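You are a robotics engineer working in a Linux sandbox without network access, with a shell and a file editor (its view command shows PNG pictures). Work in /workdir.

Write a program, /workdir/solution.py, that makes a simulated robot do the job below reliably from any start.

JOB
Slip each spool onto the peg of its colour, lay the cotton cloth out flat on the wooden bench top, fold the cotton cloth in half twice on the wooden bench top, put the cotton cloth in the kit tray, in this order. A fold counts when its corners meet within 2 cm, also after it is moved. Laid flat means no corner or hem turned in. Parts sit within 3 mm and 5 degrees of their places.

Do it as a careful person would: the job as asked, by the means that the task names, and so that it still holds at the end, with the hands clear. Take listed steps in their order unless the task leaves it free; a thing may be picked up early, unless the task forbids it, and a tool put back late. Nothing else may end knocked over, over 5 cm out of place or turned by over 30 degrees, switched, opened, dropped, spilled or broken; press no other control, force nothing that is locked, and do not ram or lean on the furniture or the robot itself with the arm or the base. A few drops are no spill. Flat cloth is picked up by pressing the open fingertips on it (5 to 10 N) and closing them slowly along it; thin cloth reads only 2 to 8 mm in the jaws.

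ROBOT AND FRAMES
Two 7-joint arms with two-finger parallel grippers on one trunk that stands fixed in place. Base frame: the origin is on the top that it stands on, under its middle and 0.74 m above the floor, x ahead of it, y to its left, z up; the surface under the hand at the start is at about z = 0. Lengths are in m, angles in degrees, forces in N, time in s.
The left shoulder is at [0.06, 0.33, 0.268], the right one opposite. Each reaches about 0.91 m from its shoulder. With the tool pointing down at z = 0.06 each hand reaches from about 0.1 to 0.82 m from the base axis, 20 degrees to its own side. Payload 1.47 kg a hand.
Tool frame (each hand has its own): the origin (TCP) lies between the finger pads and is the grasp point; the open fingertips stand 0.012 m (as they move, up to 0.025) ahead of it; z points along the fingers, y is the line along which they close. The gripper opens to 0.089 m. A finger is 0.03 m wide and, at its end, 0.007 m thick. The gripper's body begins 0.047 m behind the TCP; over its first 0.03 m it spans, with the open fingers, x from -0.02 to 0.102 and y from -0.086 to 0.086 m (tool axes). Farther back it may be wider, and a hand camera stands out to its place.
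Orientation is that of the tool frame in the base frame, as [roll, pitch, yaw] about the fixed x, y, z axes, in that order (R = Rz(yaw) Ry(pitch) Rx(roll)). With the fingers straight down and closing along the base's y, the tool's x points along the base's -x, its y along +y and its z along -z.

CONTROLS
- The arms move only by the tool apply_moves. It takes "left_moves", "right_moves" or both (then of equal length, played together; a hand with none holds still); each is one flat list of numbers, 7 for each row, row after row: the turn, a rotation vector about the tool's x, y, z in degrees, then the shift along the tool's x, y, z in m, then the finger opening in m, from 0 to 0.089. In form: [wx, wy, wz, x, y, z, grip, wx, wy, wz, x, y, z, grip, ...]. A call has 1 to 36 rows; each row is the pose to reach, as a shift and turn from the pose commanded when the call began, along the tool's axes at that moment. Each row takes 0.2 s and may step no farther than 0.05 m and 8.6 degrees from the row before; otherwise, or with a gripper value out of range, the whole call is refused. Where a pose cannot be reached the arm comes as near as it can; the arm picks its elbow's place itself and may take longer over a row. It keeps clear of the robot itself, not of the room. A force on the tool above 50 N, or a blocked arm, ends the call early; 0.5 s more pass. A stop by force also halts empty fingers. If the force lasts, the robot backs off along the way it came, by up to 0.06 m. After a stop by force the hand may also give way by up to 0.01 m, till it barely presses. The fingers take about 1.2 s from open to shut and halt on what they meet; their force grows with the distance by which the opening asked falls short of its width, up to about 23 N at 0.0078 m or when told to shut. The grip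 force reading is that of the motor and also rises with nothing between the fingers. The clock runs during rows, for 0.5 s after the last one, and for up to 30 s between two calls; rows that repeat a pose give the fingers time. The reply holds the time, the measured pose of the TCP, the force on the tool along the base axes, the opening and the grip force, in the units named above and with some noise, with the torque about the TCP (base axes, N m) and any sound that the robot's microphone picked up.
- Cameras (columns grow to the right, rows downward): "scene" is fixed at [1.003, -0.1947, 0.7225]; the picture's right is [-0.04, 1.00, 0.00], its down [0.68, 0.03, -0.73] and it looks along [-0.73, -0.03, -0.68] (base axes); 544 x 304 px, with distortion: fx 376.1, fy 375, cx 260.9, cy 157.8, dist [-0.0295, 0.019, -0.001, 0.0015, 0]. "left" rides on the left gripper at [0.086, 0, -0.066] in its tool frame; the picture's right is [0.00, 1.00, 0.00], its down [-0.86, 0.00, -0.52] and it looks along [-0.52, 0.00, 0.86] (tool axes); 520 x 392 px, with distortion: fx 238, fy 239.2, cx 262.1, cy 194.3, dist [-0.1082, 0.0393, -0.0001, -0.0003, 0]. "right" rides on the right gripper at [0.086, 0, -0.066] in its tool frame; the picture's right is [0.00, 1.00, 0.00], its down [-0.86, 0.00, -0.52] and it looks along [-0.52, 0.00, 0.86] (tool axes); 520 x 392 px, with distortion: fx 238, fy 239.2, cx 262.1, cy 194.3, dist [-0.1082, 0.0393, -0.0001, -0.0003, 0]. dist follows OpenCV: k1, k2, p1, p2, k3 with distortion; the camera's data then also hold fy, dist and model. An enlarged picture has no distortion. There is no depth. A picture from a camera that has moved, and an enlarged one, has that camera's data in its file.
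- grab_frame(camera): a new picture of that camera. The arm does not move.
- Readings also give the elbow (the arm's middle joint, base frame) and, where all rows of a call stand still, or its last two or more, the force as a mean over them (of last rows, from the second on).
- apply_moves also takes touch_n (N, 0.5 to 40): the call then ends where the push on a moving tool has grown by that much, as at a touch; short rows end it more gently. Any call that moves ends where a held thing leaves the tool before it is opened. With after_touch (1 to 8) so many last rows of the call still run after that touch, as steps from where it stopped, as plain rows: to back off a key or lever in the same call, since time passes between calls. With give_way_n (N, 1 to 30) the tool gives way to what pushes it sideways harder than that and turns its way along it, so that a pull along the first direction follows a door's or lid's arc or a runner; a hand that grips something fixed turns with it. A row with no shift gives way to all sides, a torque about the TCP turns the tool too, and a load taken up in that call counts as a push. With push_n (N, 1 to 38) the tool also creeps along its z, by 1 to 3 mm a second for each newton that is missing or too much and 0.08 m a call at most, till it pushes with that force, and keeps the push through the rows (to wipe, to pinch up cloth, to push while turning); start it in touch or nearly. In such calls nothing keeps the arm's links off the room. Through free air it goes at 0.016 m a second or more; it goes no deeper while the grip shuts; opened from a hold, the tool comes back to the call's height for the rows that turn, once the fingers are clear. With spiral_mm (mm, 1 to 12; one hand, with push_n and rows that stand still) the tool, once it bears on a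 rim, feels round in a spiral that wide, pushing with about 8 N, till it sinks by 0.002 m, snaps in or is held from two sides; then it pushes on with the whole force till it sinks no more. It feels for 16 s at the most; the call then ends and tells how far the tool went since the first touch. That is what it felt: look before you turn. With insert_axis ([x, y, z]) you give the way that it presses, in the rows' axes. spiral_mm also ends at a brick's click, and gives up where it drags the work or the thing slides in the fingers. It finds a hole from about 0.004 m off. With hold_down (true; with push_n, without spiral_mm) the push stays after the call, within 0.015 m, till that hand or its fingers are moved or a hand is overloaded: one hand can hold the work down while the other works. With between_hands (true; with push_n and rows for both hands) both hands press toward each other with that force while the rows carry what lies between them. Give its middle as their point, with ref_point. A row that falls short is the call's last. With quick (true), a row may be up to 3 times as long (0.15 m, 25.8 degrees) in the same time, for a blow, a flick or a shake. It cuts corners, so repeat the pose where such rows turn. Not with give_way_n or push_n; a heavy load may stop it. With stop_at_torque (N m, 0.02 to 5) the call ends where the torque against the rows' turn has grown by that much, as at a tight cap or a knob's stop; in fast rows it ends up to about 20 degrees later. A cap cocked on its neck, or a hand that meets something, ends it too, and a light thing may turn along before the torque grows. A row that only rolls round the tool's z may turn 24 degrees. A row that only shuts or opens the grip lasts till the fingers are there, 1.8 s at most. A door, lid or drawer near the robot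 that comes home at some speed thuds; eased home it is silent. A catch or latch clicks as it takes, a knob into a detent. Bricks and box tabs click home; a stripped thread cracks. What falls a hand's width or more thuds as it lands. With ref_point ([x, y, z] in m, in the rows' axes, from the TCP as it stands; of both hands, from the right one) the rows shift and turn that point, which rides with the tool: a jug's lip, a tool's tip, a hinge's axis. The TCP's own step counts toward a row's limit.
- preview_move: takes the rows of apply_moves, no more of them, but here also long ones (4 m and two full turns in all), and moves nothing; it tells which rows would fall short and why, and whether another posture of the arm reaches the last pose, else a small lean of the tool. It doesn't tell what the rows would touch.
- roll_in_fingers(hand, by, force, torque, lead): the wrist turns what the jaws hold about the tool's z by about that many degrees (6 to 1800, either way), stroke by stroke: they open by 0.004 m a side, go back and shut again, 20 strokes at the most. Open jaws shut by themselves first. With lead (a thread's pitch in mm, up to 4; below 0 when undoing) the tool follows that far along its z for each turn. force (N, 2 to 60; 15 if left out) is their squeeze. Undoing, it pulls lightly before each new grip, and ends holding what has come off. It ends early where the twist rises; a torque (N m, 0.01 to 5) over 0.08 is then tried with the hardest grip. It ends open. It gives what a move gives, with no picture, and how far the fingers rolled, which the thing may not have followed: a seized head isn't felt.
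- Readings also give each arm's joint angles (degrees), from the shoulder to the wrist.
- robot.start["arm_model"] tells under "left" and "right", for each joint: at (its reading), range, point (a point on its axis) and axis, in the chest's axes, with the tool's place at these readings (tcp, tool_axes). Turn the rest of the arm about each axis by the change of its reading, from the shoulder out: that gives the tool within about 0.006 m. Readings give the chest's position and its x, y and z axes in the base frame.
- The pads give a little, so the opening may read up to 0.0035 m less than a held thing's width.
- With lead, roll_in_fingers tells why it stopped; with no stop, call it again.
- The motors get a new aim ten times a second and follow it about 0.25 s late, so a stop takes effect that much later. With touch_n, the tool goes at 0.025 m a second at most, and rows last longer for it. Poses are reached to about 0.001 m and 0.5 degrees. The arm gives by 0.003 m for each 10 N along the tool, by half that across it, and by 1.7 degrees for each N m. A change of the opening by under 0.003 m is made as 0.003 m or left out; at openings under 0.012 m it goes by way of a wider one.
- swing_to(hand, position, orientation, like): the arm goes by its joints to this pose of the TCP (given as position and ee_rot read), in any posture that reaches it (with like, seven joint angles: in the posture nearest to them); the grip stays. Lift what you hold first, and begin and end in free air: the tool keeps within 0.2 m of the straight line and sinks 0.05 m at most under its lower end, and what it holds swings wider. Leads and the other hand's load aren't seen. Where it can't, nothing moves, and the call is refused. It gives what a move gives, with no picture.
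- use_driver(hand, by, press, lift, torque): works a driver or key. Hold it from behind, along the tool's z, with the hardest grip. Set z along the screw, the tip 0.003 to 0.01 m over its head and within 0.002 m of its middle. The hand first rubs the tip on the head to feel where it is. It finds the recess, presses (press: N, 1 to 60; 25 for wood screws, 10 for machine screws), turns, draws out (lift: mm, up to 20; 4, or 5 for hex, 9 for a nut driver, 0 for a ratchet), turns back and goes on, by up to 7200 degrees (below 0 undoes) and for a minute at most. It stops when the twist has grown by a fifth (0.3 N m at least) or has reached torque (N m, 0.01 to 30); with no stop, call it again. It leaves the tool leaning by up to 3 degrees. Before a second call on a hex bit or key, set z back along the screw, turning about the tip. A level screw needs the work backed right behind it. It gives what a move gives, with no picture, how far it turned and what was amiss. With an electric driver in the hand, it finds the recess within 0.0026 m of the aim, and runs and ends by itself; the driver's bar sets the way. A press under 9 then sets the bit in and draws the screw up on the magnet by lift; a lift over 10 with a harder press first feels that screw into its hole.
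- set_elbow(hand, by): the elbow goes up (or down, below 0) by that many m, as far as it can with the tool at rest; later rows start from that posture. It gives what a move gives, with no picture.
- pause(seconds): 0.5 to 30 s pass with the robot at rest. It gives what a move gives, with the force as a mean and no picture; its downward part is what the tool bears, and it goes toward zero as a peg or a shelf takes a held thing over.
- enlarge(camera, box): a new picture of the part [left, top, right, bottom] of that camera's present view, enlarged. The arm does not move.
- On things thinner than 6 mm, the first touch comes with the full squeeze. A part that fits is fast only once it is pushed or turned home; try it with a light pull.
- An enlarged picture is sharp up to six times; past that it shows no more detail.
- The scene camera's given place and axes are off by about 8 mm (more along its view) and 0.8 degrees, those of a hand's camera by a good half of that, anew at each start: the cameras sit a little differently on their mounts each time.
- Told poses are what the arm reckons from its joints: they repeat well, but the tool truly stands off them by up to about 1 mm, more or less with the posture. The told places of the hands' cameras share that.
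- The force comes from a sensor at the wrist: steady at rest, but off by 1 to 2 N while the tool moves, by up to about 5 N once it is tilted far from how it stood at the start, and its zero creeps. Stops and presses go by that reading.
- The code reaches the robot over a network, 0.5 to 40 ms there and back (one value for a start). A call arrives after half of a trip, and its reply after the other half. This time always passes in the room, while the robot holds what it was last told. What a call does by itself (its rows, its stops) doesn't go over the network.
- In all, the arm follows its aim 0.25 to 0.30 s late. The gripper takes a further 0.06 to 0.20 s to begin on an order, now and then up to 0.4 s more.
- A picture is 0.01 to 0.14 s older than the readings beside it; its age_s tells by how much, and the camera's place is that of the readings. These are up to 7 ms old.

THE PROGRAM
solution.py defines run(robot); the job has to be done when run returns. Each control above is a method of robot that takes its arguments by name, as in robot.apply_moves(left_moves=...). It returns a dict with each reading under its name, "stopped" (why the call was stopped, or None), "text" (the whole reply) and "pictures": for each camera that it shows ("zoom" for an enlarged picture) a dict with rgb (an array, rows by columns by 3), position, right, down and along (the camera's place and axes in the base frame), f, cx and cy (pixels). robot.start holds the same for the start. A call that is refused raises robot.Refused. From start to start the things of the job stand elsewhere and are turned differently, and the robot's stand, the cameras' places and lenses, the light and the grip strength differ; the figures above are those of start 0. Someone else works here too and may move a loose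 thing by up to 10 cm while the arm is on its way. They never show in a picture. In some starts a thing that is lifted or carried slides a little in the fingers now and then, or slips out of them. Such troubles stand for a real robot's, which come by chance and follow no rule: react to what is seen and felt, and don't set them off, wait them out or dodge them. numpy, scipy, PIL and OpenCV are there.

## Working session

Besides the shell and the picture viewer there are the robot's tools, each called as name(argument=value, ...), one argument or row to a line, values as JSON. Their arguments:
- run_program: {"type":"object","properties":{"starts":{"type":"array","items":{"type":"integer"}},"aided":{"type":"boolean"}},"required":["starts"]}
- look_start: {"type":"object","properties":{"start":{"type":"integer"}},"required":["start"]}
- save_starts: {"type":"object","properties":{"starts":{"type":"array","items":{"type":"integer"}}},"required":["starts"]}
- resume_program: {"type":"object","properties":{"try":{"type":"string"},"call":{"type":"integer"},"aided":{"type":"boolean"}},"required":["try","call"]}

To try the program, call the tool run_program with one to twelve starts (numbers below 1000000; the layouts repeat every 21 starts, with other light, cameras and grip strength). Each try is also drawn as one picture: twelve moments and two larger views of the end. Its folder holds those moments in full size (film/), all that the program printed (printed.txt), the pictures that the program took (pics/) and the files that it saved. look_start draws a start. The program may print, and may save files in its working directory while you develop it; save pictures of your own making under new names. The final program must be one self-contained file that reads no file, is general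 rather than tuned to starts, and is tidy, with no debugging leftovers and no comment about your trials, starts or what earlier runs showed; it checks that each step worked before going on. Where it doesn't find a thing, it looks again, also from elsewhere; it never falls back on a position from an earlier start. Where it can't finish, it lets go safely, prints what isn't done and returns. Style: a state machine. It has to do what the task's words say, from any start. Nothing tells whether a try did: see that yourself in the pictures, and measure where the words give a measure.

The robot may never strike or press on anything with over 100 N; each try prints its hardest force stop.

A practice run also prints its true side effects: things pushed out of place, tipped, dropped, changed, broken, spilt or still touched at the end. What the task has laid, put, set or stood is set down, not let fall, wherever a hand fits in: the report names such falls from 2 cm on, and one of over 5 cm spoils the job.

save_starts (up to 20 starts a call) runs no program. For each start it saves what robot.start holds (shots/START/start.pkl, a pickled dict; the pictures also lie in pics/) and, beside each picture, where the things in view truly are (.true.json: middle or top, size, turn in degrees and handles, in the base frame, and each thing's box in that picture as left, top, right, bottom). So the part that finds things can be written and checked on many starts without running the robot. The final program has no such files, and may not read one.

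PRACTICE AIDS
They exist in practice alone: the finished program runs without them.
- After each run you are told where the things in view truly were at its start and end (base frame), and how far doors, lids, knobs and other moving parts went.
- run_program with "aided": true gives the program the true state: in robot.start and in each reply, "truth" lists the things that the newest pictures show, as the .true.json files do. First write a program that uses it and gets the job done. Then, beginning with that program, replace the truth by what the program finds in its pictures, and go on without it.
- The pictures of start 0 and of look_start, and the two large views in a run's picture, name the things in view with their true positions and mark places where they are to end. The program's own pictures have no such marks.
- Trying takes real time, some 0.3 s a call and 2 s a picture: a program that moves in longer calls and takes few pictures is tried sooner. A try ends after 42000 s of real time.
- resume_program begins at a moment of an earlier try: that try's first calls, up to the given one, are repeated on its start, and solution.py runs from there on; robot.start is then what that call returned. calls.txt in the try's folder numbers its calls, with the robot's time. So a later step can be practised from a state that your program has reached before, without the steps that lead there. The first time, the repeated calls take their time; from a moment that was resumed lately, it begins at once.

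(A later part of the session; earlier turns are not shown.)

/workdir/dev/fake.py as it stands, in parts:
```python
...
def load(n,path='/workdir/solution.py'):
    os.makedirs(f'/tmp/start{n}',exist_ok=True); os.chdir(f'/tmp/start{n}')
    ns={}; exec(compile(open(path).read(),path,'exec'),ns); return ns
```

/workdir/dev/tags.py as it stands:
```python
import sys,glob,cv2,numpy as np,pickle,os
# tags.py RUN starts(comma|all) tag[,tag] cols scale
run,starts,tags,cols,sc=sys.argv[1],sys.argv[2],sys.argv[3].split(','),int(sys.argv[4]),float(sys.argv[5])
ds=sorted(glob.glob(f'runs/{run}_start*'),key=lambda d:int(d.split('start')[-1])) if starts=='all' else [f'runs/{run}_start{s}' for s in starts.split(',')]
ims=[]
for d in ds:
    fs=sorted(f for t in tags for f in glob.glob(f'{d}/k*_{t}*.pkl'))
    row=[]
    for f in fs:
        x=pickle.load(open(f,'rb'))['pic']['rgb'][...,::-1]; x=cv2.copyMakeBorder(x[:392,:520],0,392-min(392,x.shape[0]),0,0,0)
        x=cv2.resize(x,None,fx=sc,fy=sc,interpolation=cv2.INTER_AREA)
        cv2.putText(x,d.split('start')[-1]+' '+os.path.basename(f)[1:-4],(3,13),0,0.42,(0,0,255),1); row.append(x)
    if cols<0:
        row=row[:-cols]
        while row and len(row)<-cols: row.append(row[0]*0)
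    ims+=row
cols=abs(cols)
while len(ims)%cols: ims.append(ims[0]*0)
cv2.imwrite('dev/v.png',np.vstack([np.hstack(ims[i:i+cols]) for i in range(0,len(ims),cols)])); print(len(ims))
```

run_program(
  starts=[20,41,62,83,104,125,146,167,188,209,230,251],
  aided=true,
)

```text
start 20: the program ran to its end; ended at 302 s after 111 calls; force stops 0; side effects: none; picture: runs/012_start20/film.png
truly, at the start (base frame, m): twine spool middle [0.507, 0.232, 0.027], turned 170.0 degrees; twine spool middle [0.514, 0.332, 0.027], turned 170.0 degrees; twine spool middle [0.38, 0.264, 0.027], turned 170.0 degrees; twine spool middle [0.422, 0.358, 0.027], turned 170.0 degrees; cotton cloth middle [0.284, -0.3, 0.026], its own corners [[0.187, -0.368, 0.001], [0.284, -0.344, 0.02], [0.389, -0.386, 0.002], [0.233, -0.181, 0.001]], 28% lying open; wooden bench top top [0.218, 0.18, 0.0], turned 90.0 degrees; kit tray top [0.458, 0.3, 0.006], turned -10.0 degrees; kit tray middle [0.463, 0.331, 0.025], turned -10.0 degrees
truly, at the end (base frame, m): twine spool middle [0.508, 0.237, 0.027], turned 171.0 degrees; twine spool middle [0.512, 0.335, 0.027], turned 171.0 degrees; twine spool middle [0.379, 0.265, 0.027], turned 171.0 degrees; twine spool middle [0.419, 0.36, 0.027], turned 171.0 degrees; cotton cloth middle [0.45, -0.057, 0.013], its own corners [[0.376, -0.032, 0.005], [0.408, -0.05, 0.001], [0.451, 0.058, 0.001], [0.444, 0.076, 0.004]], 25% lying open; wooden bench top top [0.218, 0.18, 0.0], turned 90.0 degrees; kit tray top [0.456, 0.302, 0.006], turned -9.0 degrees; kit tray middle [0.461, 0.333, 0.025], turned -9.0 degrees

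start 41: the program ran to its end; ended at 262 s after 93 calls; force stops 0; side effects: none; picture: runs/012_start41/film.png
truly, at the start (base frame, m): twine spool middle [0.507, 0.232, 0.027], turned 170.0 degrees; twine spool middle [0.514, 0.332, 0.027], turned 170.0 degrees; twine spool middle [0.38, 0.264, 0.027], turned 170.0 degrees; twine spool middle [0.422, 0.358, 0.027], turned 170.0 degrees; cotton cloth middle [0.284, -0.3, 0.026], its own corners [[0.187, -0.368, 0.001], [0.284, -0.344, 0.02], [0.389, -0.386, 0.002], [0.233, -0.181, 0.001]], 28% lying open; wooden bench top top [0.218, 0.18, 0.0], turned 90.0 degrees; kit tray top [0.458, 0.3, 0.006], turned -10.0 degrees; kit tray middle [0.463, 0.331, 0.025], turned -10.0 degrees
truly, at the end (base frame, m): twine spool middle [0.507, 0.232, 0.027], turned 170.0 degrees; twine spool middle [0.514, 0.332, 0.027], turned 170.0 degrees; twine spool middle [0.38, 0.264, 0.027], turned 170.0 degrees; twine spool middle [0.422, 0.358, 0.027], turned 170.0 degrees; cotton cloth middle [0.431, -0.082, 0.006], its own corners [[0.331, -0.065, 0.001], [0.347, 0.019, 0.001], [0.33, 0.01, 0.002], [0.358, -0.029, 0.005]], 28% lying open; wooden bench top top [0.218, 0.18, 0.0], turned 90.0 degrees; kit tray top [0.458, 0.3, 0.006], turned -10.0 degrees; kit tray middle [0.463, 0.331, 0.025], turned -10.0 degrees

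start 62: the program ran to its end; ended at 231 s after 89 calls; force stops 0; side effects: none; picture: runs/012_start62/film.png
truly, at the start (base frame, m): twine spool middle [0.507, 0.232, 0.027], turned 170.0 degrees; twine spool middle [0.514, 0.332, 0.027], turned 170.0 degrees; twine spool middle [0.38, 0.264, 0.027], turned 170.0 degrees; twine spool middle [0.422, 0.358, 0.027], turned 170.0 degrees; cotton cloth middle [0.284, -0.3, 0.026], its own corners [[0.187, -0.368, 0.001], [0.284, -0.344, 0.02], [0.389, -0.386, 0.002], [0.233, -0.181, 0.001]], 28% lying open; wooden bench top top [0.218, 0.18, 0.0], turned 90.0 degrees; kit tray top [0.458, 0.3, 0.006], turned -10.0 degrees; kit tray middle [0.463, 0.331, 0.025], turned -10.0 degrees
truly, at the end (base frame, m): twine spool middle [0.507, 0.232, 0.027], turned 170.0 degrees; twine spool middle [0.514, 0.332, 0.027], turned 170.0 degrees; twine spool middle [0.38, 0.264, 0.027], turned 170.0 degrees; twine spool middle [0.422, 0.358, 0.027], turned 170.0 degrees; cotton cloth middle [0.439, -0.092, 0.009], its own corners [[0.335, -0.078, 0.001], [0.374, -0.039, 0.001], [0.372, -0.01, 0.004], [0.368, -0.039, 0.006]], 27% lying open; wooden bench top top [0.218, 0.18, 0.0], turned 90.0 degrees; kit tray top [0.458, 0.3, 0.006], turned -10.0 degrees; kit tray middle [0.463, 0.331, 0.025], turned -10.0 degrees

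start 83: the program ran to its end; ended at 246 s after 88 calls; force stops 0; side effects: none; picture: runs/012_start83/film.png
truly, at the start (base frame, m): twine spool middle [0.507, 0.232, 0.027], turned 170.0 degrees; twine spool middle [0.514, 0.332, 0.027], turned 170.0 degrees; twine spool middle [0.38, 0.264, 0.027], turned 170.0 degrees; twine spool middle [0.422, 0.358, 0.027], turned 170.0 degrees; cotton cloth middle [0.284, -0.3, 0.026], its own corners [[0.187, -0.368, 0.001], [0.284, -0.344, 0.02], [0.389, -0.386, 0.002], [0.233, -0.181, 0.001]], 28% lying open; wooden bench top top [0.218, 0.18, 0.0], turned 90.0 degrees; kit tray top [0.458, 0.3, 0.006], turned -10.0 degrees; kit tray middle [0.463, 0.331, 0.025], turned -10.0 degrees
truly, at the end (base frame, m): twine spool middle [0.507, 0.232, 0.027], turned 170.0 degrees; twine spool middle [0.514, 0.332, 0.027], turned 170.0 degrees; twine spool middle [0.38, 0.264, 0.027], turned 170.0 degrees; twine spool middle [0.422, 0.358, 0.027], turned 170.0 degrees; cotton cloth middle [0.444, -0.114, 0.007], its own corners [[0.419, -0.024, 0.011], [0.37, -0.037, 0.001], [0.362, -0.021, 0.001], [0.376, -0.022, 0.011]], 24% lying open; wooden bench top top [0.218, 0.18, 0.0], turned 90.0 degrees; kit tray top [0.458, 0.3, 0.006], turned -10.0 degrees; kit tray middle [0.463, 0.331, 0.025], turned -10.0 degrees

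start 104: the program ran to its end; ended at 270 s after 99 calls; force stops 0; side effects: none; picture: runs/012_start104/film.png
truly, at the start (base frame, m): twine spool middle [0.507, 0.232, 0.027], turned 170.0 degrees; twine spool middle [0.514, 0.332, 0.027], turned 170.0 degrees; twine spool middle [0.38, 0.264, 0.027], turned 170.0 degrees; twine spool middle [0.422, 0.358, 0.027], turned 170.0 degrees; cotton cloth middle [0.284, -0.3, 0.026], its own corners [[0.187, -0.368, 0.001], [0.284, -0.344, 0.02], [0.389, -0.386, 0.002], [0.233, -0.181, 0.001]], 28% lying open; wooden bench top top [0.218, 0.18, 0.0], turned 90.0 degrees; kit tray top [0.458, 0.3, 0.006], turned -10.0 degrees; kit tray middle [0.463, 0.331, 0.025], turned -10.0 degrees
truly, at the end (base frame, m): twine spool middle [0.507, 0.232, 0.027], turned 170.0 degrees; twine spool middle [0.514, 0.332, 0.027], turned 170.0 degrees; twine spool middle [0.38, 0.264, 0.027], turned 170.0 degrees; twine spool middle [0.422, 0.358, 0.027], turned 170.0 degrees; cotton cloth middle [0.429, -0.103, 0.005], its own corners [[0.34, -0.038, 0.011], [0.365, -0.035, 0.001], [0.346, -0.013, 0.001], [0.36, -0.008, 0.006]], 26% lying open; wooden bench top top [0.218, 0.18, 0.0], turned 90.0 degrees; kit tray top [0.458, 0.3, 0.006], turned -10.0 degrees; kit tray middle [0.463, 0.331, 0.025], turned -10.0 degrees

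start 125: the program ran to its end; ended at 265 s after 93 calls; force stops 0; side effects: none; picture: runs/012_start125/film.png
truly, at the start (base frame, m): twine spool middle [0.507, 0.232, 0.027], turned 170.0 degrees; twine spool middle [0.514, 0.332, 0.027], turned 170.0 degrees; twine spool middle [0.38, 0.264, 0.027], turned 170.0 degrees; twine spool middle [0.422, 0.358, 0.027], turned 170.0 degrees; cotton cloth middle [0.284, -0.3, 0.026], its own corners [[0.187, -0.368, 0.001], [0.284, -0.344, 0.02], [0.389, -0.386, 0.002], [0.233, -0.181, 0.001]], 28% lying open; wooden bench top top [0.218, 0.18, 0.0], turned 90.0 degrees; kit tray top [0.458, 0.3, 0.006], turned -10.0 degrees; kit tray middle [0.463, 0.331, 0.025], turned -10.0 degrees
truly, at the end (base frame, m): twine spool middle [0.507, 0.232, 0.027], turned 170.0 degrees; twine spool middle [0.514, 0.332, 0.027], turned 170.0 degrees; twine spool middle [0.38, 0.264, 0.027], turned 170.0 degrees; twine spool middle [0.422, 0.358, 0.027], turned 170.0 degrees; cotton cloth middle [0.426, -0.114, 0.009], its own corners [[0.321, -0.073, 0.001], [0.412, -0.074, 0.001], [0.374, -0.053, 0.001], [0.346, -0.048, 0.001]], 24% lying open; wooden bench top top [0.218, 0.18, 0.0], turned 90.0 degrees; kit tray top [0.458, 0.3, 0.006], turned -10.0 degrees; kit tray middle [0.463, 0.331, 0.025], turned -10.0 degrees

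start 146: the program ran to its end; ended at 213 s after 77 calls; force stops 0; side effects: none; picture: runs/012_start146/film.png
truly, at the start (base frame, m): twine spool middle [0.507, 0.232, 0.027], turned 170.0 degrees; twine spool middle [0.514, 0.332, 0.027], turned 170.0 degrees; twine spool middle [0.38, 0.264, 0.027], turned 170.0 degrees; twine spool middle [0.422, 0.358, 0.027], turned 170.0 degrees; cotton cloth middle [0.284, -0.3, 0.026], its own corners [[0.187, -0.368, 0.001], [0.284, -0.344, 0.02], [0.389, -0.386, 0.002], [0.233, -0.181, 0.001]], 28% lying open; wooden bench top top [0.218, 0.18, 0.0], turned 90.0 degrees; kit tray top [0.458, 0.3, 0.006], turned -10.0 degrees; kit tray middle [0.463, 0.331, 0.025], turned -10.0 degrees
truly, at the end (base frame, m): twine spool middle [0.507, 0.232, 0.027], turned 170.0 degrees; twine spool middle [0.514, 0.332, 0.027], turned 170.0 degrees; twine spool middle [0.38, 0.264, 0.027], turned 170.0 degrees; twine spool middle [0.422, 0.358, 0.027], turned 170.0 degrees; cotton cloth middle [0.437, -0.099, 0.007], its own corners [[0.337, -0.026, 0.001], [0.388, -0.032, 0.001], [0.386, 0.014, 0.001], [0.385, 0.013, 0.005]], 28% lying open; wooden bench top top [0.218, 0.18, 0.0], turned 90.0 degrees; kit tray top [0.458, 0.3, 0.006], turned -10.0 degrees; kit tray middle [0.463, 0.331, 0.025], turned -10.0 degrees

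start 167: the program ran to its end; ended at 251 s after 88 calls; force stops 0; side effects: none; picture: runs/012_start167/film.png
truly, at the start (base frame, m): twine spool middle [0.507, 0.232, 0.027], turned 170.0 degrees; twine spool middle [0.514, 0.332, 0.027], turned 170.0 degrees; twine spool middle [0.38, 0.264, 0.027], turned 170.0 degrees; twine spool middle [0.422, 0.358, 0.027], turned 170.0 degrees; cotton cloth middle [0.284, -0.3, 0.026], its own corners [[0.187, -0.368, 0.001], [0.284, -0.344, 0.02], [0.389, -0.386, 0.002], [0.233, -0.181, 0.001]], 28% lying open; wooden bench top top [0.218, 0.18, 0.0], turned 90.0 degrees; kit tray top [0.458, 0.3, 0.006], turned -10.0 degrees; kit tray middle [0.463, 0.331, 0.025], turned -10.0 degrees
truly, at the end (base frame, m): twine spool middle [0.507, 0.232, 0.027], turned 170.0 degrees; twine spool middle [0.514, 0.332, 0.027], turned 170.0 degrees; twine spool middle [0.38, 0.264, 0.027], turned 170.0 degrees; twine spool middle [0.422, 0.358, 0.027], turned 170.0 degrees; cotton cloth middle [0.422, -0.124, 0.008], its own corners [[0.32, -0.066, 0.005], [0.435, -0.087, 0.001], [0.323, -0.065, 0.001], [0.319, -0.058, 0.004]], 23% lying open; wooden bench top top [0.218, 0.18, 0.0], turned 90.0 degrees; kit tray top [0.458, 0.3, 0.006], turned -10.0 degrees; kit tray middle [0.463, 0.331, 0.025], turned -10.0 degrees

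start 188: the program ran to its end; ended at 156 s after 54 calls; force stops 0; side effects: kit cloth is still touched; picture: runs/012_start188/film.png
truly, at the start (base frame, m): twine spool middle [0.507, 0.232, 0.027], turned 170.0 degrees; twine spool middle [0.514, 0.332, 0.027], turned 170.0 degrees; twine spool middle [0.38, 0.264, 0.027], turned 170.0 degrees; twine spool middle [0.422, 0.358, 0.027], turned 170.0 degrees; cotton cloth middle [0.284, -0.3, 0.026], its own corners [[0.187, -0.368, 0.001], [0.284, -0.344, 0.02], [0.389, -0.386, 0.002], [0.233, -0.181, 0.001]], 28% lying open; wooden bench top top [0.218, 0.18, 0.0], turned 90.0 degrees; kit tray top [0.458, 0.3, 0.006], turned -10.0 degrees; kit tray middle [0.463, 0.331, 0.025], turned -10.0 degrees
truly, at the end (base frame, m): twine spool middle [0.507, 0.232, 0.027], turned 170.0 degrees; twine spool middle [0.514, 0.332, 0.027], turned 170.0 degrees; twine spool middle [0.38, 0.264, 0.027], turned 170.0 degrees; twine spool middle [0.422, 0.358, 0.027], turned 170.0 degrees; cotton cloth middle [0.437, -0.069, 0.004], its own corners [[0.358, 0.083, 0.002], [0.358, -0.21, 0.015], [0.36, -0.225, 0.001], [0.357, 0.078, 0.001]], 44% lying open; wooden bench top top [0.218, 0.18, 0.0], turned 90.0 degrees; kit tray top [0.458, 0.3, 0.006], turned -10.0 degrees; kit tray middle [0.463, 0.331, 0.025], turned -10.0 degrees

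start 209: the program ran to its end; ended at 284 s after 105 calls; force stops 0; side effects: none; picture: runs/012_start209/film.png
truly, at the start (base frame, m): twine spool middle [0.507, 0.232, 0.027], turned 170.0 degrees; twine spool middle [0.514, 0.332, 0.027], turned 170.0 degrees; twine spool middle [0.38, 0.264, 0.027], turned 170.0 degrees; twine spool middle [0.422, 0.358, 0.027], turned 170.0 degrees; cotton cloth middle [0.284, -0.3, 0.026], its own corners [[0.187, -0.368, 0.001], [0.284, -0.344, 0.02], [0.389, -0.386, 0.002], [0.233, -0.181, 0.001]], 28% lying open; wooden bench top top [0.218, 0.18, 0.0], turned 90.0 degrees; kit tray top [0.458, 0.3, 0.006], turned -10.0 degrees; kit tray middle [0.463, 0.331, 0.025], turned -10.0 degrees
truly, at the end (base frame, m): twine spool middle [0.507, 0.232, 0.027], turned 170.0 degrees; twine spool middle [0.514, 0.332, 0.027], turned 170.0 degrees; twine spool middle [0.38, 0.264, 0.027], turned 170.0 degrees; twine spool middle [0.422, 0.358, 0.027], turned 170.0 degrees; cotton cloth middle [0.44, -0.113, 0.007], its own corners [[0.364, -0.053, 0.017], [0.419, -0.072, 0.001], [0.363, -0.019, 0.001], [0.4, -0.009, 0.01]], 26% lying open; wooden bench top top [0.218, 0.18, 0.0], turned 90.0 degrees; kit tray top [0.458, 0.3, 0.006], turned -10.0 degrees; kit tray middle [0.463, 0.331, 0.025], turned -10.0 degrees

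start 230: the program ran to its end; ended at 194 s after 71 calls; force stops 0; side effects: none; picture: runs/012_start230/film.png
truly, at the start (base frame, m): twine spool middle [0.507, 0.232, 0.027], turned 170.0 degrees; twine spool middle [0.514, 0.332, 0.027], turned 170.0 degrees; twine spool middle [0.38, 0.264, 0.027], turned 170.0 degrees; twine spool middle [0.422, 0.358, 0.027], turned 170.0 degrees; cotton cloth middle [0.284, -0.3, 0.026], its own corners [[0.187, -0.368, 0.001], [0.284, -0.344, 0.02], [0.389, -0.386, 0.002], [0.233, -0.181, 0.001]], 28% lying open; wooden bench top top [0.218, 0.18, 0.0], turned 90.0 degrees; kit tray top [0.458, 0.3, 0.006], turned -10.0 degrees; kit tray middle [0.463, 0.331, 0.025], turned -10.0 degrees
truly, at the end (base frame, m): twine spool middle [0.507, 0.232, 0.027], turned 170.0 degrees; twine spool middle [0.514, 0.332, 0.027], turned 170.0 degrees; twine spool middle [0.38, 0.264, 0.027], turned 170.0 degrees; twine spool middle [0.422, 0.358, 0.027], turned 170.0 degrees; cotton cloth middle [0.44, -0.083, 0.012], its own corners [[0.355, -0.022, 0.001], [0.368, -0.093, 0.001], [0.401, -0.028, 0.001], [0.4, -0.028, 0.002]], 25% lying open; wooden bench top top [0.218, 0.18, 0.0], turned 90.0 degrees; kit tray top [0.458, 0.3, 0.006], turned -10.0 degrees; kit tray middle [0.463, 0.331, 0.025], turned -10.0 degrees

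start 251: the program ran to its end; ended at 263 s after 94 calls; force stops 0; side effects: none; picture: runs/012_start251/film.png
truly, at the start (base frame, m): twine spool middle [0.507, 0.232, 0.027], turned 170.0 degrees; twine spool middle [0.514, 0.332, 0.027], turned 170.0 degrees; twine spool middle [0.38, 0.264, 0.027], turned 170.0 degrees; twine spool middle [0.422, 0.358, 0.027], turned 170.0 degrees; cotton cloth middle [0.284, -0.3, 0.026], its own corners [[0.187, -0.368, 0.001], [0.284, -0.344, 0.02], [0.389, -0.386, 0.002], [0.233, -0.181, 0.001]], 28% lying open; kit tray top [0.458, 0.3, 0.006], turned -10.0 degrees; kit tray middle [0.463, 0.331, 0.025], turned -10.0 degrees
truly, at the end (base frame, m): twine spool middle [0.507, 0.232, 0.027], turned 170.0 degrees; twine spool middle [0.514, 0.332, 0.027], turned 170.0 degrees; twine spool middle [0.38, 0.264, 0.027], turned 170.0 degrees; twine spool middle [0.422, 0.358, 0.027], turned 170.0 degrees; cotton cloth middle [0.438, -0.129, 0.008], its own corners [[0.345, -0.057, 0.002], [0.389, -0.059, 0.001], [0.383, -0.009, 0.005], [0.365, -0.044, 0.001]], 26% lying open; wooden bench top top [0.218, 0.18, 0.0], turned 90.0 degrees; kit tray top [0.458, 0.3, 0.006], turned -10.0 degrees; kit tray middle [0.463, 0.331, 0.025], turned -10.0 degrees
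```

```bash
cd /workdir; for s in 20 41 62 83 104 125 146 167 188 209 230 251; do echo "== $s $(grep VAR runs/012_start$s/log.txt) $(grep CARRY runs/012_start$s/log.txt)"; grep -E '^TRUE laid' runs/012_start$s/log.txt | awk '{printf "%s %s/%s  ", $2,$(NF-1),$NF}'; echo;  grep -E '^PINCH' runs/012_start$s/log.txt | sed -e 's/.* w \[//; s/\] .*//; s/0\.00//g; s/, /,/' | tr '\n' ' '; echo; grep -E '^(TROUBLE|WHY|TRUE fold)' runs/012_start$s/log.txt | sed 's/ call [0-9]*//; s/TRUE //' | cut -c1-100; done; python3 dev/tags.py 012 all laid -6 0.42
```

```text
== 20 VAR 0 2.5 8 0.05 CARRY 0.032 0.05 0
laid1 0.9/0.019  laid1s 0.99/0.01  laid2 0.87/0.024  laid2s 0.94/0.016  laid3 0.92/0.019  laid3s 0.96/0.017  
2 2 0.0,24 24,2 0.0,24 24,24 24,24 2 2 24 2 
fold1 360,103,4 354,-236,6 353,-244,1 355,109,1 0.53 0.009
fold2 415,-10,6 433,-11,1 436,-4,4 453,10,36 0.27 0.036
fold3 376,-32,5 408,-50,1 451,58,1 444,76,4 0.25 0.05
== 41 VAR 1 2.5 15 0.05 CARRY 0.032 0.05 0
laid1 0.82/0.031  laid1s 0.96/0.01  laid2 0.79/0.026  laid2s 0.87/0.024  laid3 0.81/0.023  laid3s 0.85/0.018  
16 24 16,16 24,19 24,24 24 32 24 
fold1 358,105,2 356,-246,5 360,-250,1 359,103,1 0.52 0.018
fold2 393,0,5 420,-30,1 422,-18,1 418,11,10 0.27 0.025
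fold3 331,-65,1 347,19,1 330,10,2 358,-29,5 0.28 0.038
== 62 VAR 2 2.5 25 0.05 CARRY 0.032 0.05 0
laid1 0.86/0.031  laid1s 0.93/0.013  laid2 0.96/0.017  laid2s 1.0/0.011  
2 24 03,2 24,2 2,24 2 24 27 24 
fold1 355,112,1 353,-242,12 358,-248,1 356,101,1 0.51 0.012
fold2 425,-18,24 402,-71,1 395,-11,1 379,-29,8 0.25 0.028
fold3 335,-78,1 374,-39,1 372,-10,4 368,-39,6 0.27 0.035
== 83 VAR 3 2.5 8 0.05 CARRY 0.012 0.06 6
laid1 0.77/0.01  laid1s 0.75/0.01  laid2 0.81/0.021  laid2s 0.82/0.02  laid3 0.76/0.023  laid3s 0.77/0.008  
23 23 21,16 21,23 21,21 32 28 
fold1 357,104,15 360,-249,5 355,-255,1 365,95,11 0.52 0.015
fold2 375,-13,1 392,-25,1 383,-5,1 392,-28,6 0.25 0.023
fold3 419,-24,11 370,-37,1 362,-21,1 376,-22,11 0.24 0.041
== 104 VAR 0 4 15 0.05 CARRY 0.012 0.06 6
laid1 0.94/0.015  laid1s 0.98/0.01  laid2 0.89/0.026  laid2s 0.93/0.017  laid3 0.89/0.032  laid3s 0.95/0.008  
24 24 03,24 24,21 21,24 21,21 28 35 28 
fold1 360,104,7 358,-242,9 354,-253,6 355,100,1 0.53 0.009
fold2 390,-19,7 397,-16,1 397,3,1 413,5,3 0.26 0.025
fold3 340,-38,11 365,-35,1 346,-13,1 360,-8,6 0.26 0.026
== 125 VAR 1 4 25 0.05 CARRY 0.012 0.06 6
laid1 0.78/0.029  laid1s 0.86/0.01  laid2 0.81/0.022  laid2s 0.91/0.017  laid3 0.82/0.024  laid3s 0.84/0.011  
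24 19 19,19 24,19 24,24 29 48 35 
fold1 355,103,2 358,-248,12 359,-255,5 357,99,1 0.53 0.012
fold2 393,-5,2 400,-50,1 411,-1,1 393,-5,1 0.26 0.023
fold3 321,-73,1 412,-74,1 374,-53,1 346,-48,1 0.24 0.038
== 146 VAR 2 4 8 0.065 CARRY 0.022 0.07 4
laid1 0.93/0.015  laid1s 0.97/0.011  laid2 0.93/0.018  laid2s 0.99/0.009  
2 25 0.0,25 2,25 25,25 35 0.0127 
fold1 352,119,1 354,-236,11 355,-242,7 354,106,1 0.52 0.011
fold2 338,-14,1 401,-25,1 364,-10,1 358,-13,1 0.26 0.035
fold3 337,-26,1 388,-32,1 386,14,1 385,13,5 0.28 0.033
== 167 VAR 3 4 15 0.065 CARRY 0.022 0.07 4
laid1 0.78/0.016  laid1s 0.76/0.01  laid2 0.82/0.018  laid2s 0.82/0.013  laid3 0.8/0.024  laid3s 0.81/0.007  
19 19 19,24 19,17 24,24 41 41 
fold1 355,107,2 358,-246,10 360,-249,9 356,104,1 0.52 0.01
fold2 361,-11,4 362,-51,1 363,-37,3 360,-9,2 0.25 0.026
fold3 320,-66,5 435,-87,1 323,-65,1 319,-58,4 0.23 0.038
== 188 VAR 0 6 25 0.065 
laid1 0.93/0.018  laid1s 0.96/0.014  laid2 0.95/0.018  laid2s 0.99/0.011  
19 19 25,25 25,25 0.0831 
fold1 356,107,2 356,-238,13 358,-248,1 356,102,1 0.52 0.013
TROUBLE stopped in row 4 (right hand): the held thing left the tool; the commanded pose is now the m
== 209 VAR 1 6 8 0.065 CARRY 0.004 0.05 8
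laid1 0.78/0.014  laid1s 0.8/0.016  laid2 0.79/0.011  laid2s 0.81/0.012  laid3 0.79/0.01  laid3s 0.81/0.01  
2 2 0.0,23 2,23 23,23 2,2 2 23 29 23 
fold1 353,108,1 357,-250,11 357,-254,1 352,103,1 0.53 0.015
fold2 316,-82,1 420,-52,1 333,-36,1 360,-13,1 0.25 0.04
fold3 364,-53,17 419,-72,1 363,-19,1 400,-9,10 0.26 0.032
== 230 VAR 2 6 15 0.065 CARRY 0.004 0.05 8
laid1 0.94/0.018  laid1s 0.99/0.01  laid2 0.94/0.018  laid2s 1.0/0.008  
19 19 26,19 26,19 32 19 
fold1 353,114,2 353,-239,9 354,-247,5 354,108,1 0.53 0.009
fold2 352,-14,2 354,-53,1 360,-12,1 359,-11,2 0.26 0.032
fold3 355,-22,1 368,-93,1 401,-28,1 400,-28,2 0.25 0.052
== 251 VAR 3 6 25 0.065 CARRY 0.004 0.05 8
laid1 0.79/0.024  laid1s 0.8/0.016  laid2 0.78/0.026  laid2s 0.81/0.027  laid3 0.8/0.02  laid3s 0.84/0.019  
23 23 03,23 2,2 23,2 23,23 63 4 
fold1 356,109,1 354,-245,8 357,-255,1 355,99,1 0.52 0.017
fold2 354,-39,1 395,-52,1 379,-25,1 369,-33,1 0.25 0.038
fold3 345,-57,2 389,-59,1 383,-9,5 365,-44,1 0.26 0.044
72
```

View /workdir/dev/v.png

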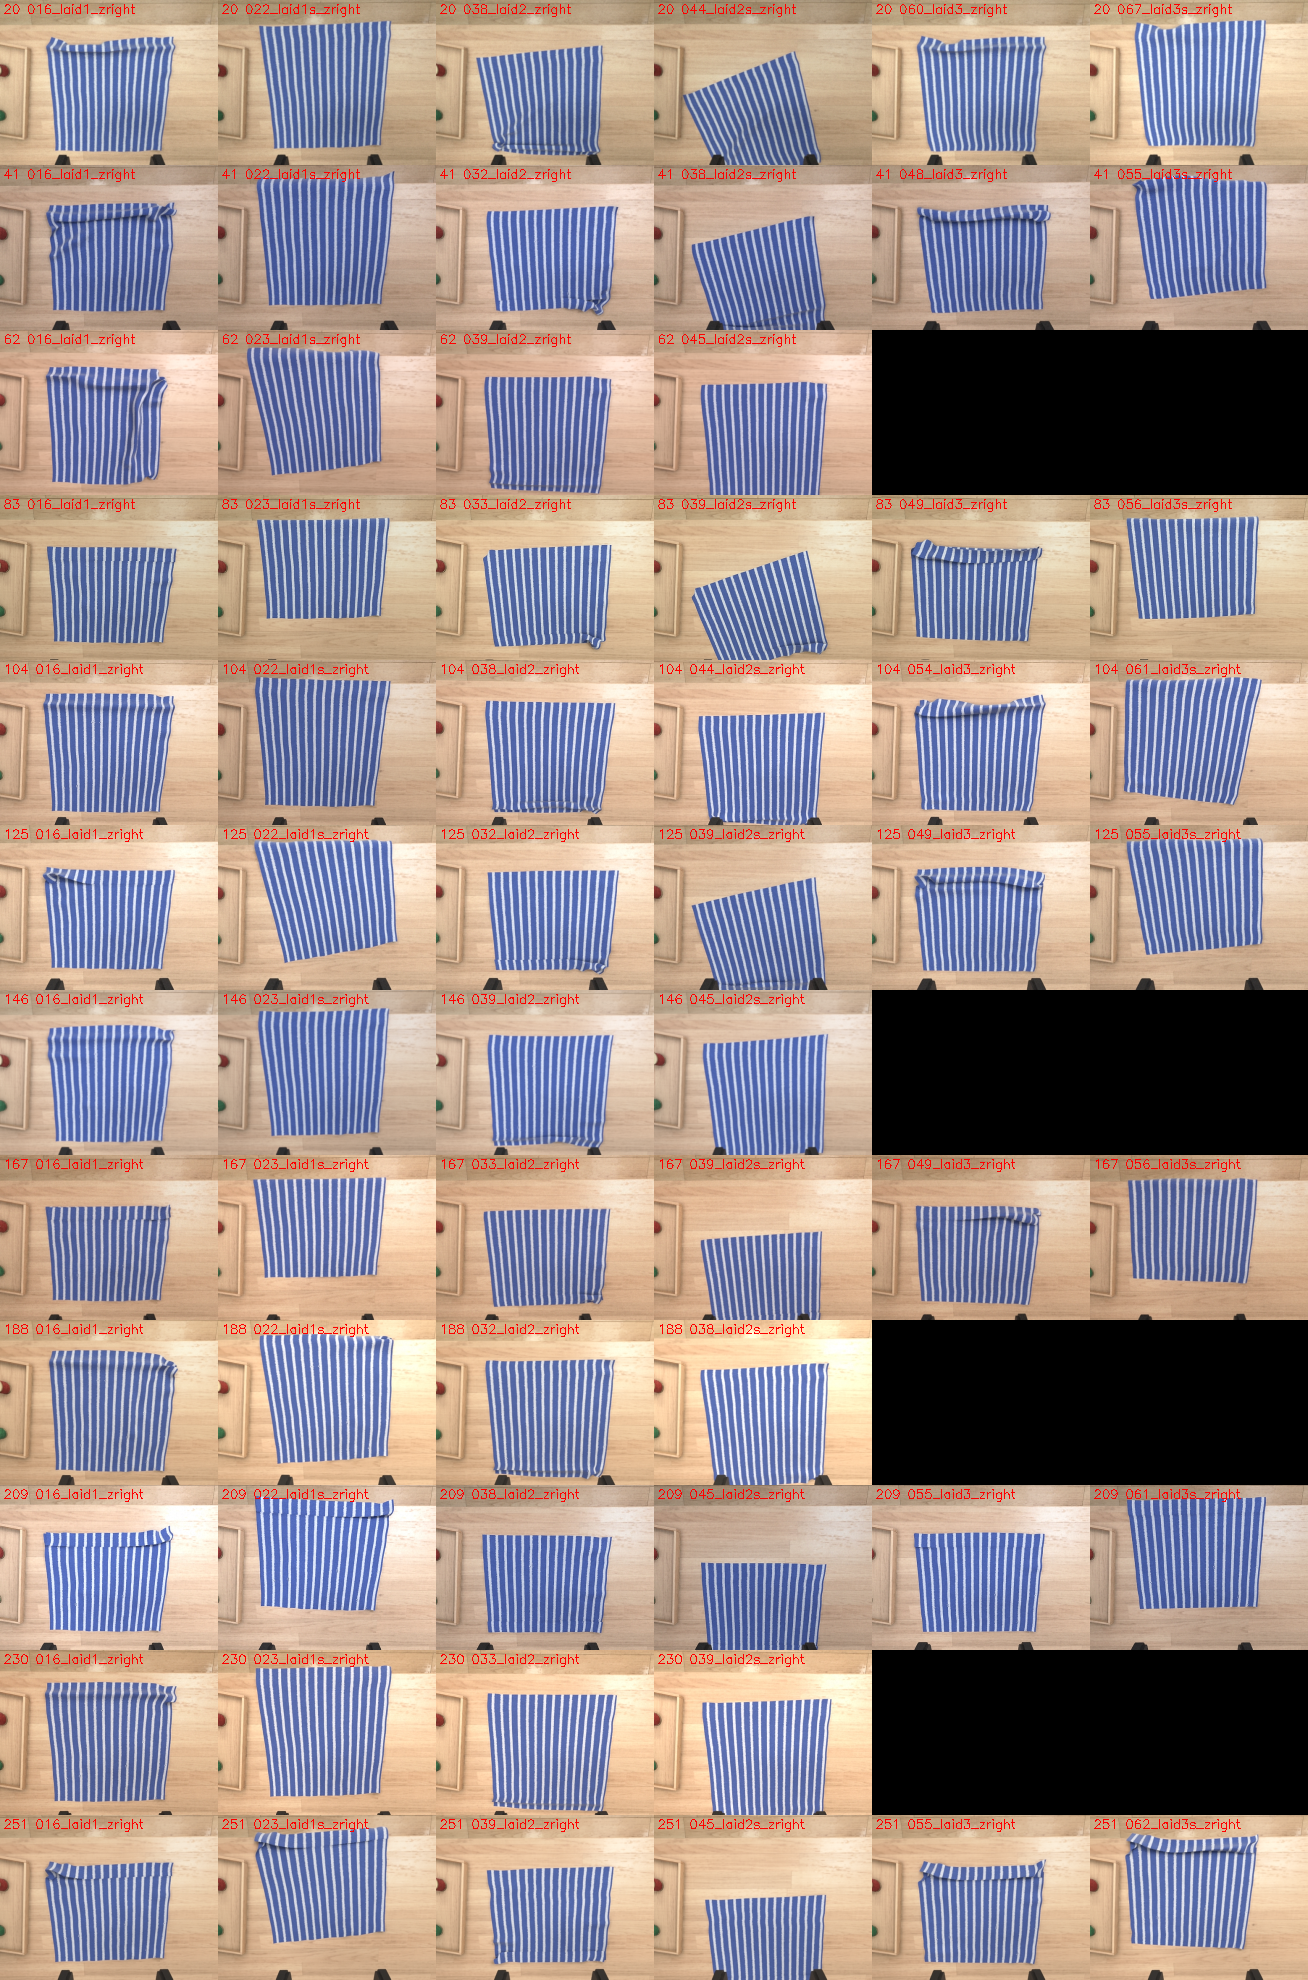

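```bash
cd /workdir
python3 - <<'E'
import glob,pickle,cv2,numpy as np
rows=[]
for s in [20,41,62,83,104,125,146,167,209,230,251]:
    r=[]
    for t in ('fold1','pinch2','fold2','pinch3','fold3'):
        f=glob.glob(f'runs/012_start{s}/k*_{t}*.pkl')[0]; x=pickle.load(open(f,'rb'))['pic']['rgb'][...,::-1]
        x=cv2.resize(x[60:330,100:440] if t=='fold1' else (x[0:330,52:468] if 'pinch' in t else x[100:310,150:414]),(215,170),interpolation=cv2.INTER_AREA)
        cv2.putText(x,f'{s} {t}',(3,12),0,0.42,(0,0,255),1); r.append(x)
    rows.append(np.hstack(r))
rows.append(rows[0]*0)
cv2.imwrite('dev/v.png',np.hstack([np.vstack(rows[:6]),np.vstack(rows[6:])]))
E
for s in 20 41 62 83 104 125 146 167 209 230 251; do echo "$s $(grep -E '^TRUE (hanging)' runs/012_start$s/log.txt | sed 's/ call [0-9]*//; s/TRUE hanging//' | sed -n 2p) | $(grep -E '^TRUE (down)' runs/012_start$s/log.txt | sed 's/ call [0-9]*//; s/TRUE down//' | tail -1)"; done
```

```text
20  428,63,34 427,23,24 433,17,1 471,47,1 0.1 0.225 |  415,-11,5 433,-12,1 436,-5,4 453,11,36 0.26 0.046
41  398,60,24 424,-20,23 425,-8,10 419,29,8 0.1 0.226 |  393,-1,4 420,-30,1 422,-18,1 418,11,9 0.26 0.044
62  396,48,31 397,-13,37 399,11,15 395,38,37 0.08 0.227 |  425,-19,25 402,-71,1 395,-11,1 379,-30,8 0.24 0.04
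83  387,41,24 402,-9,30 398,5,14 394,37,25 0.08 0.228 |  375,-14,1 392,-25,1 383,-6,1 392,-28,6 0.25 0.045
104  427,66,34 402,3,28 398,10,14 415,30,14 0.09 0.226 |  389,-23,13 397,-16,1 397,2,1 412,5,3 0.24 0.045
125  404,58,21 399,4,31 411,17,11 403,42,21 0.08 0.239 |  393,-5,2 400,-50,1 411,-2,1 394,-5,1 0.25 0.048
146  355,63,39 396,17,38 364,14,29 359,53,39 0.09 0.215 |  338,-16,1 401,-25,1 363,-11,1 358,-15,1 0.25 0.047
167  369,42,30 376,-14,34 372,6,25 360,21,27 0.08 0.214 |  361,-11,4 362,-51,1 364,-37,3 360,-10,2 0.24 0.028
209  337,48,99 372,-24,76 344,17,52 365,51,37 0.09 0.231 |  318,-84,1 420,-52,1 335,-34,1 361,-14,3 0.24 0.038
230  355,55,36 365,6,54 360,12,29 368,32,30 0.07 0.213 |  352,-14,2 354,-53,1 360,-12,1 359,-12,2 0.25 0.029
251  358,25,38 384,-23,42 390,-6,1 371,28,31 0.07 0.2 |  354,-40,1 395,-52,1 379,-25,1 369,-33,1 0.24 0.044
```

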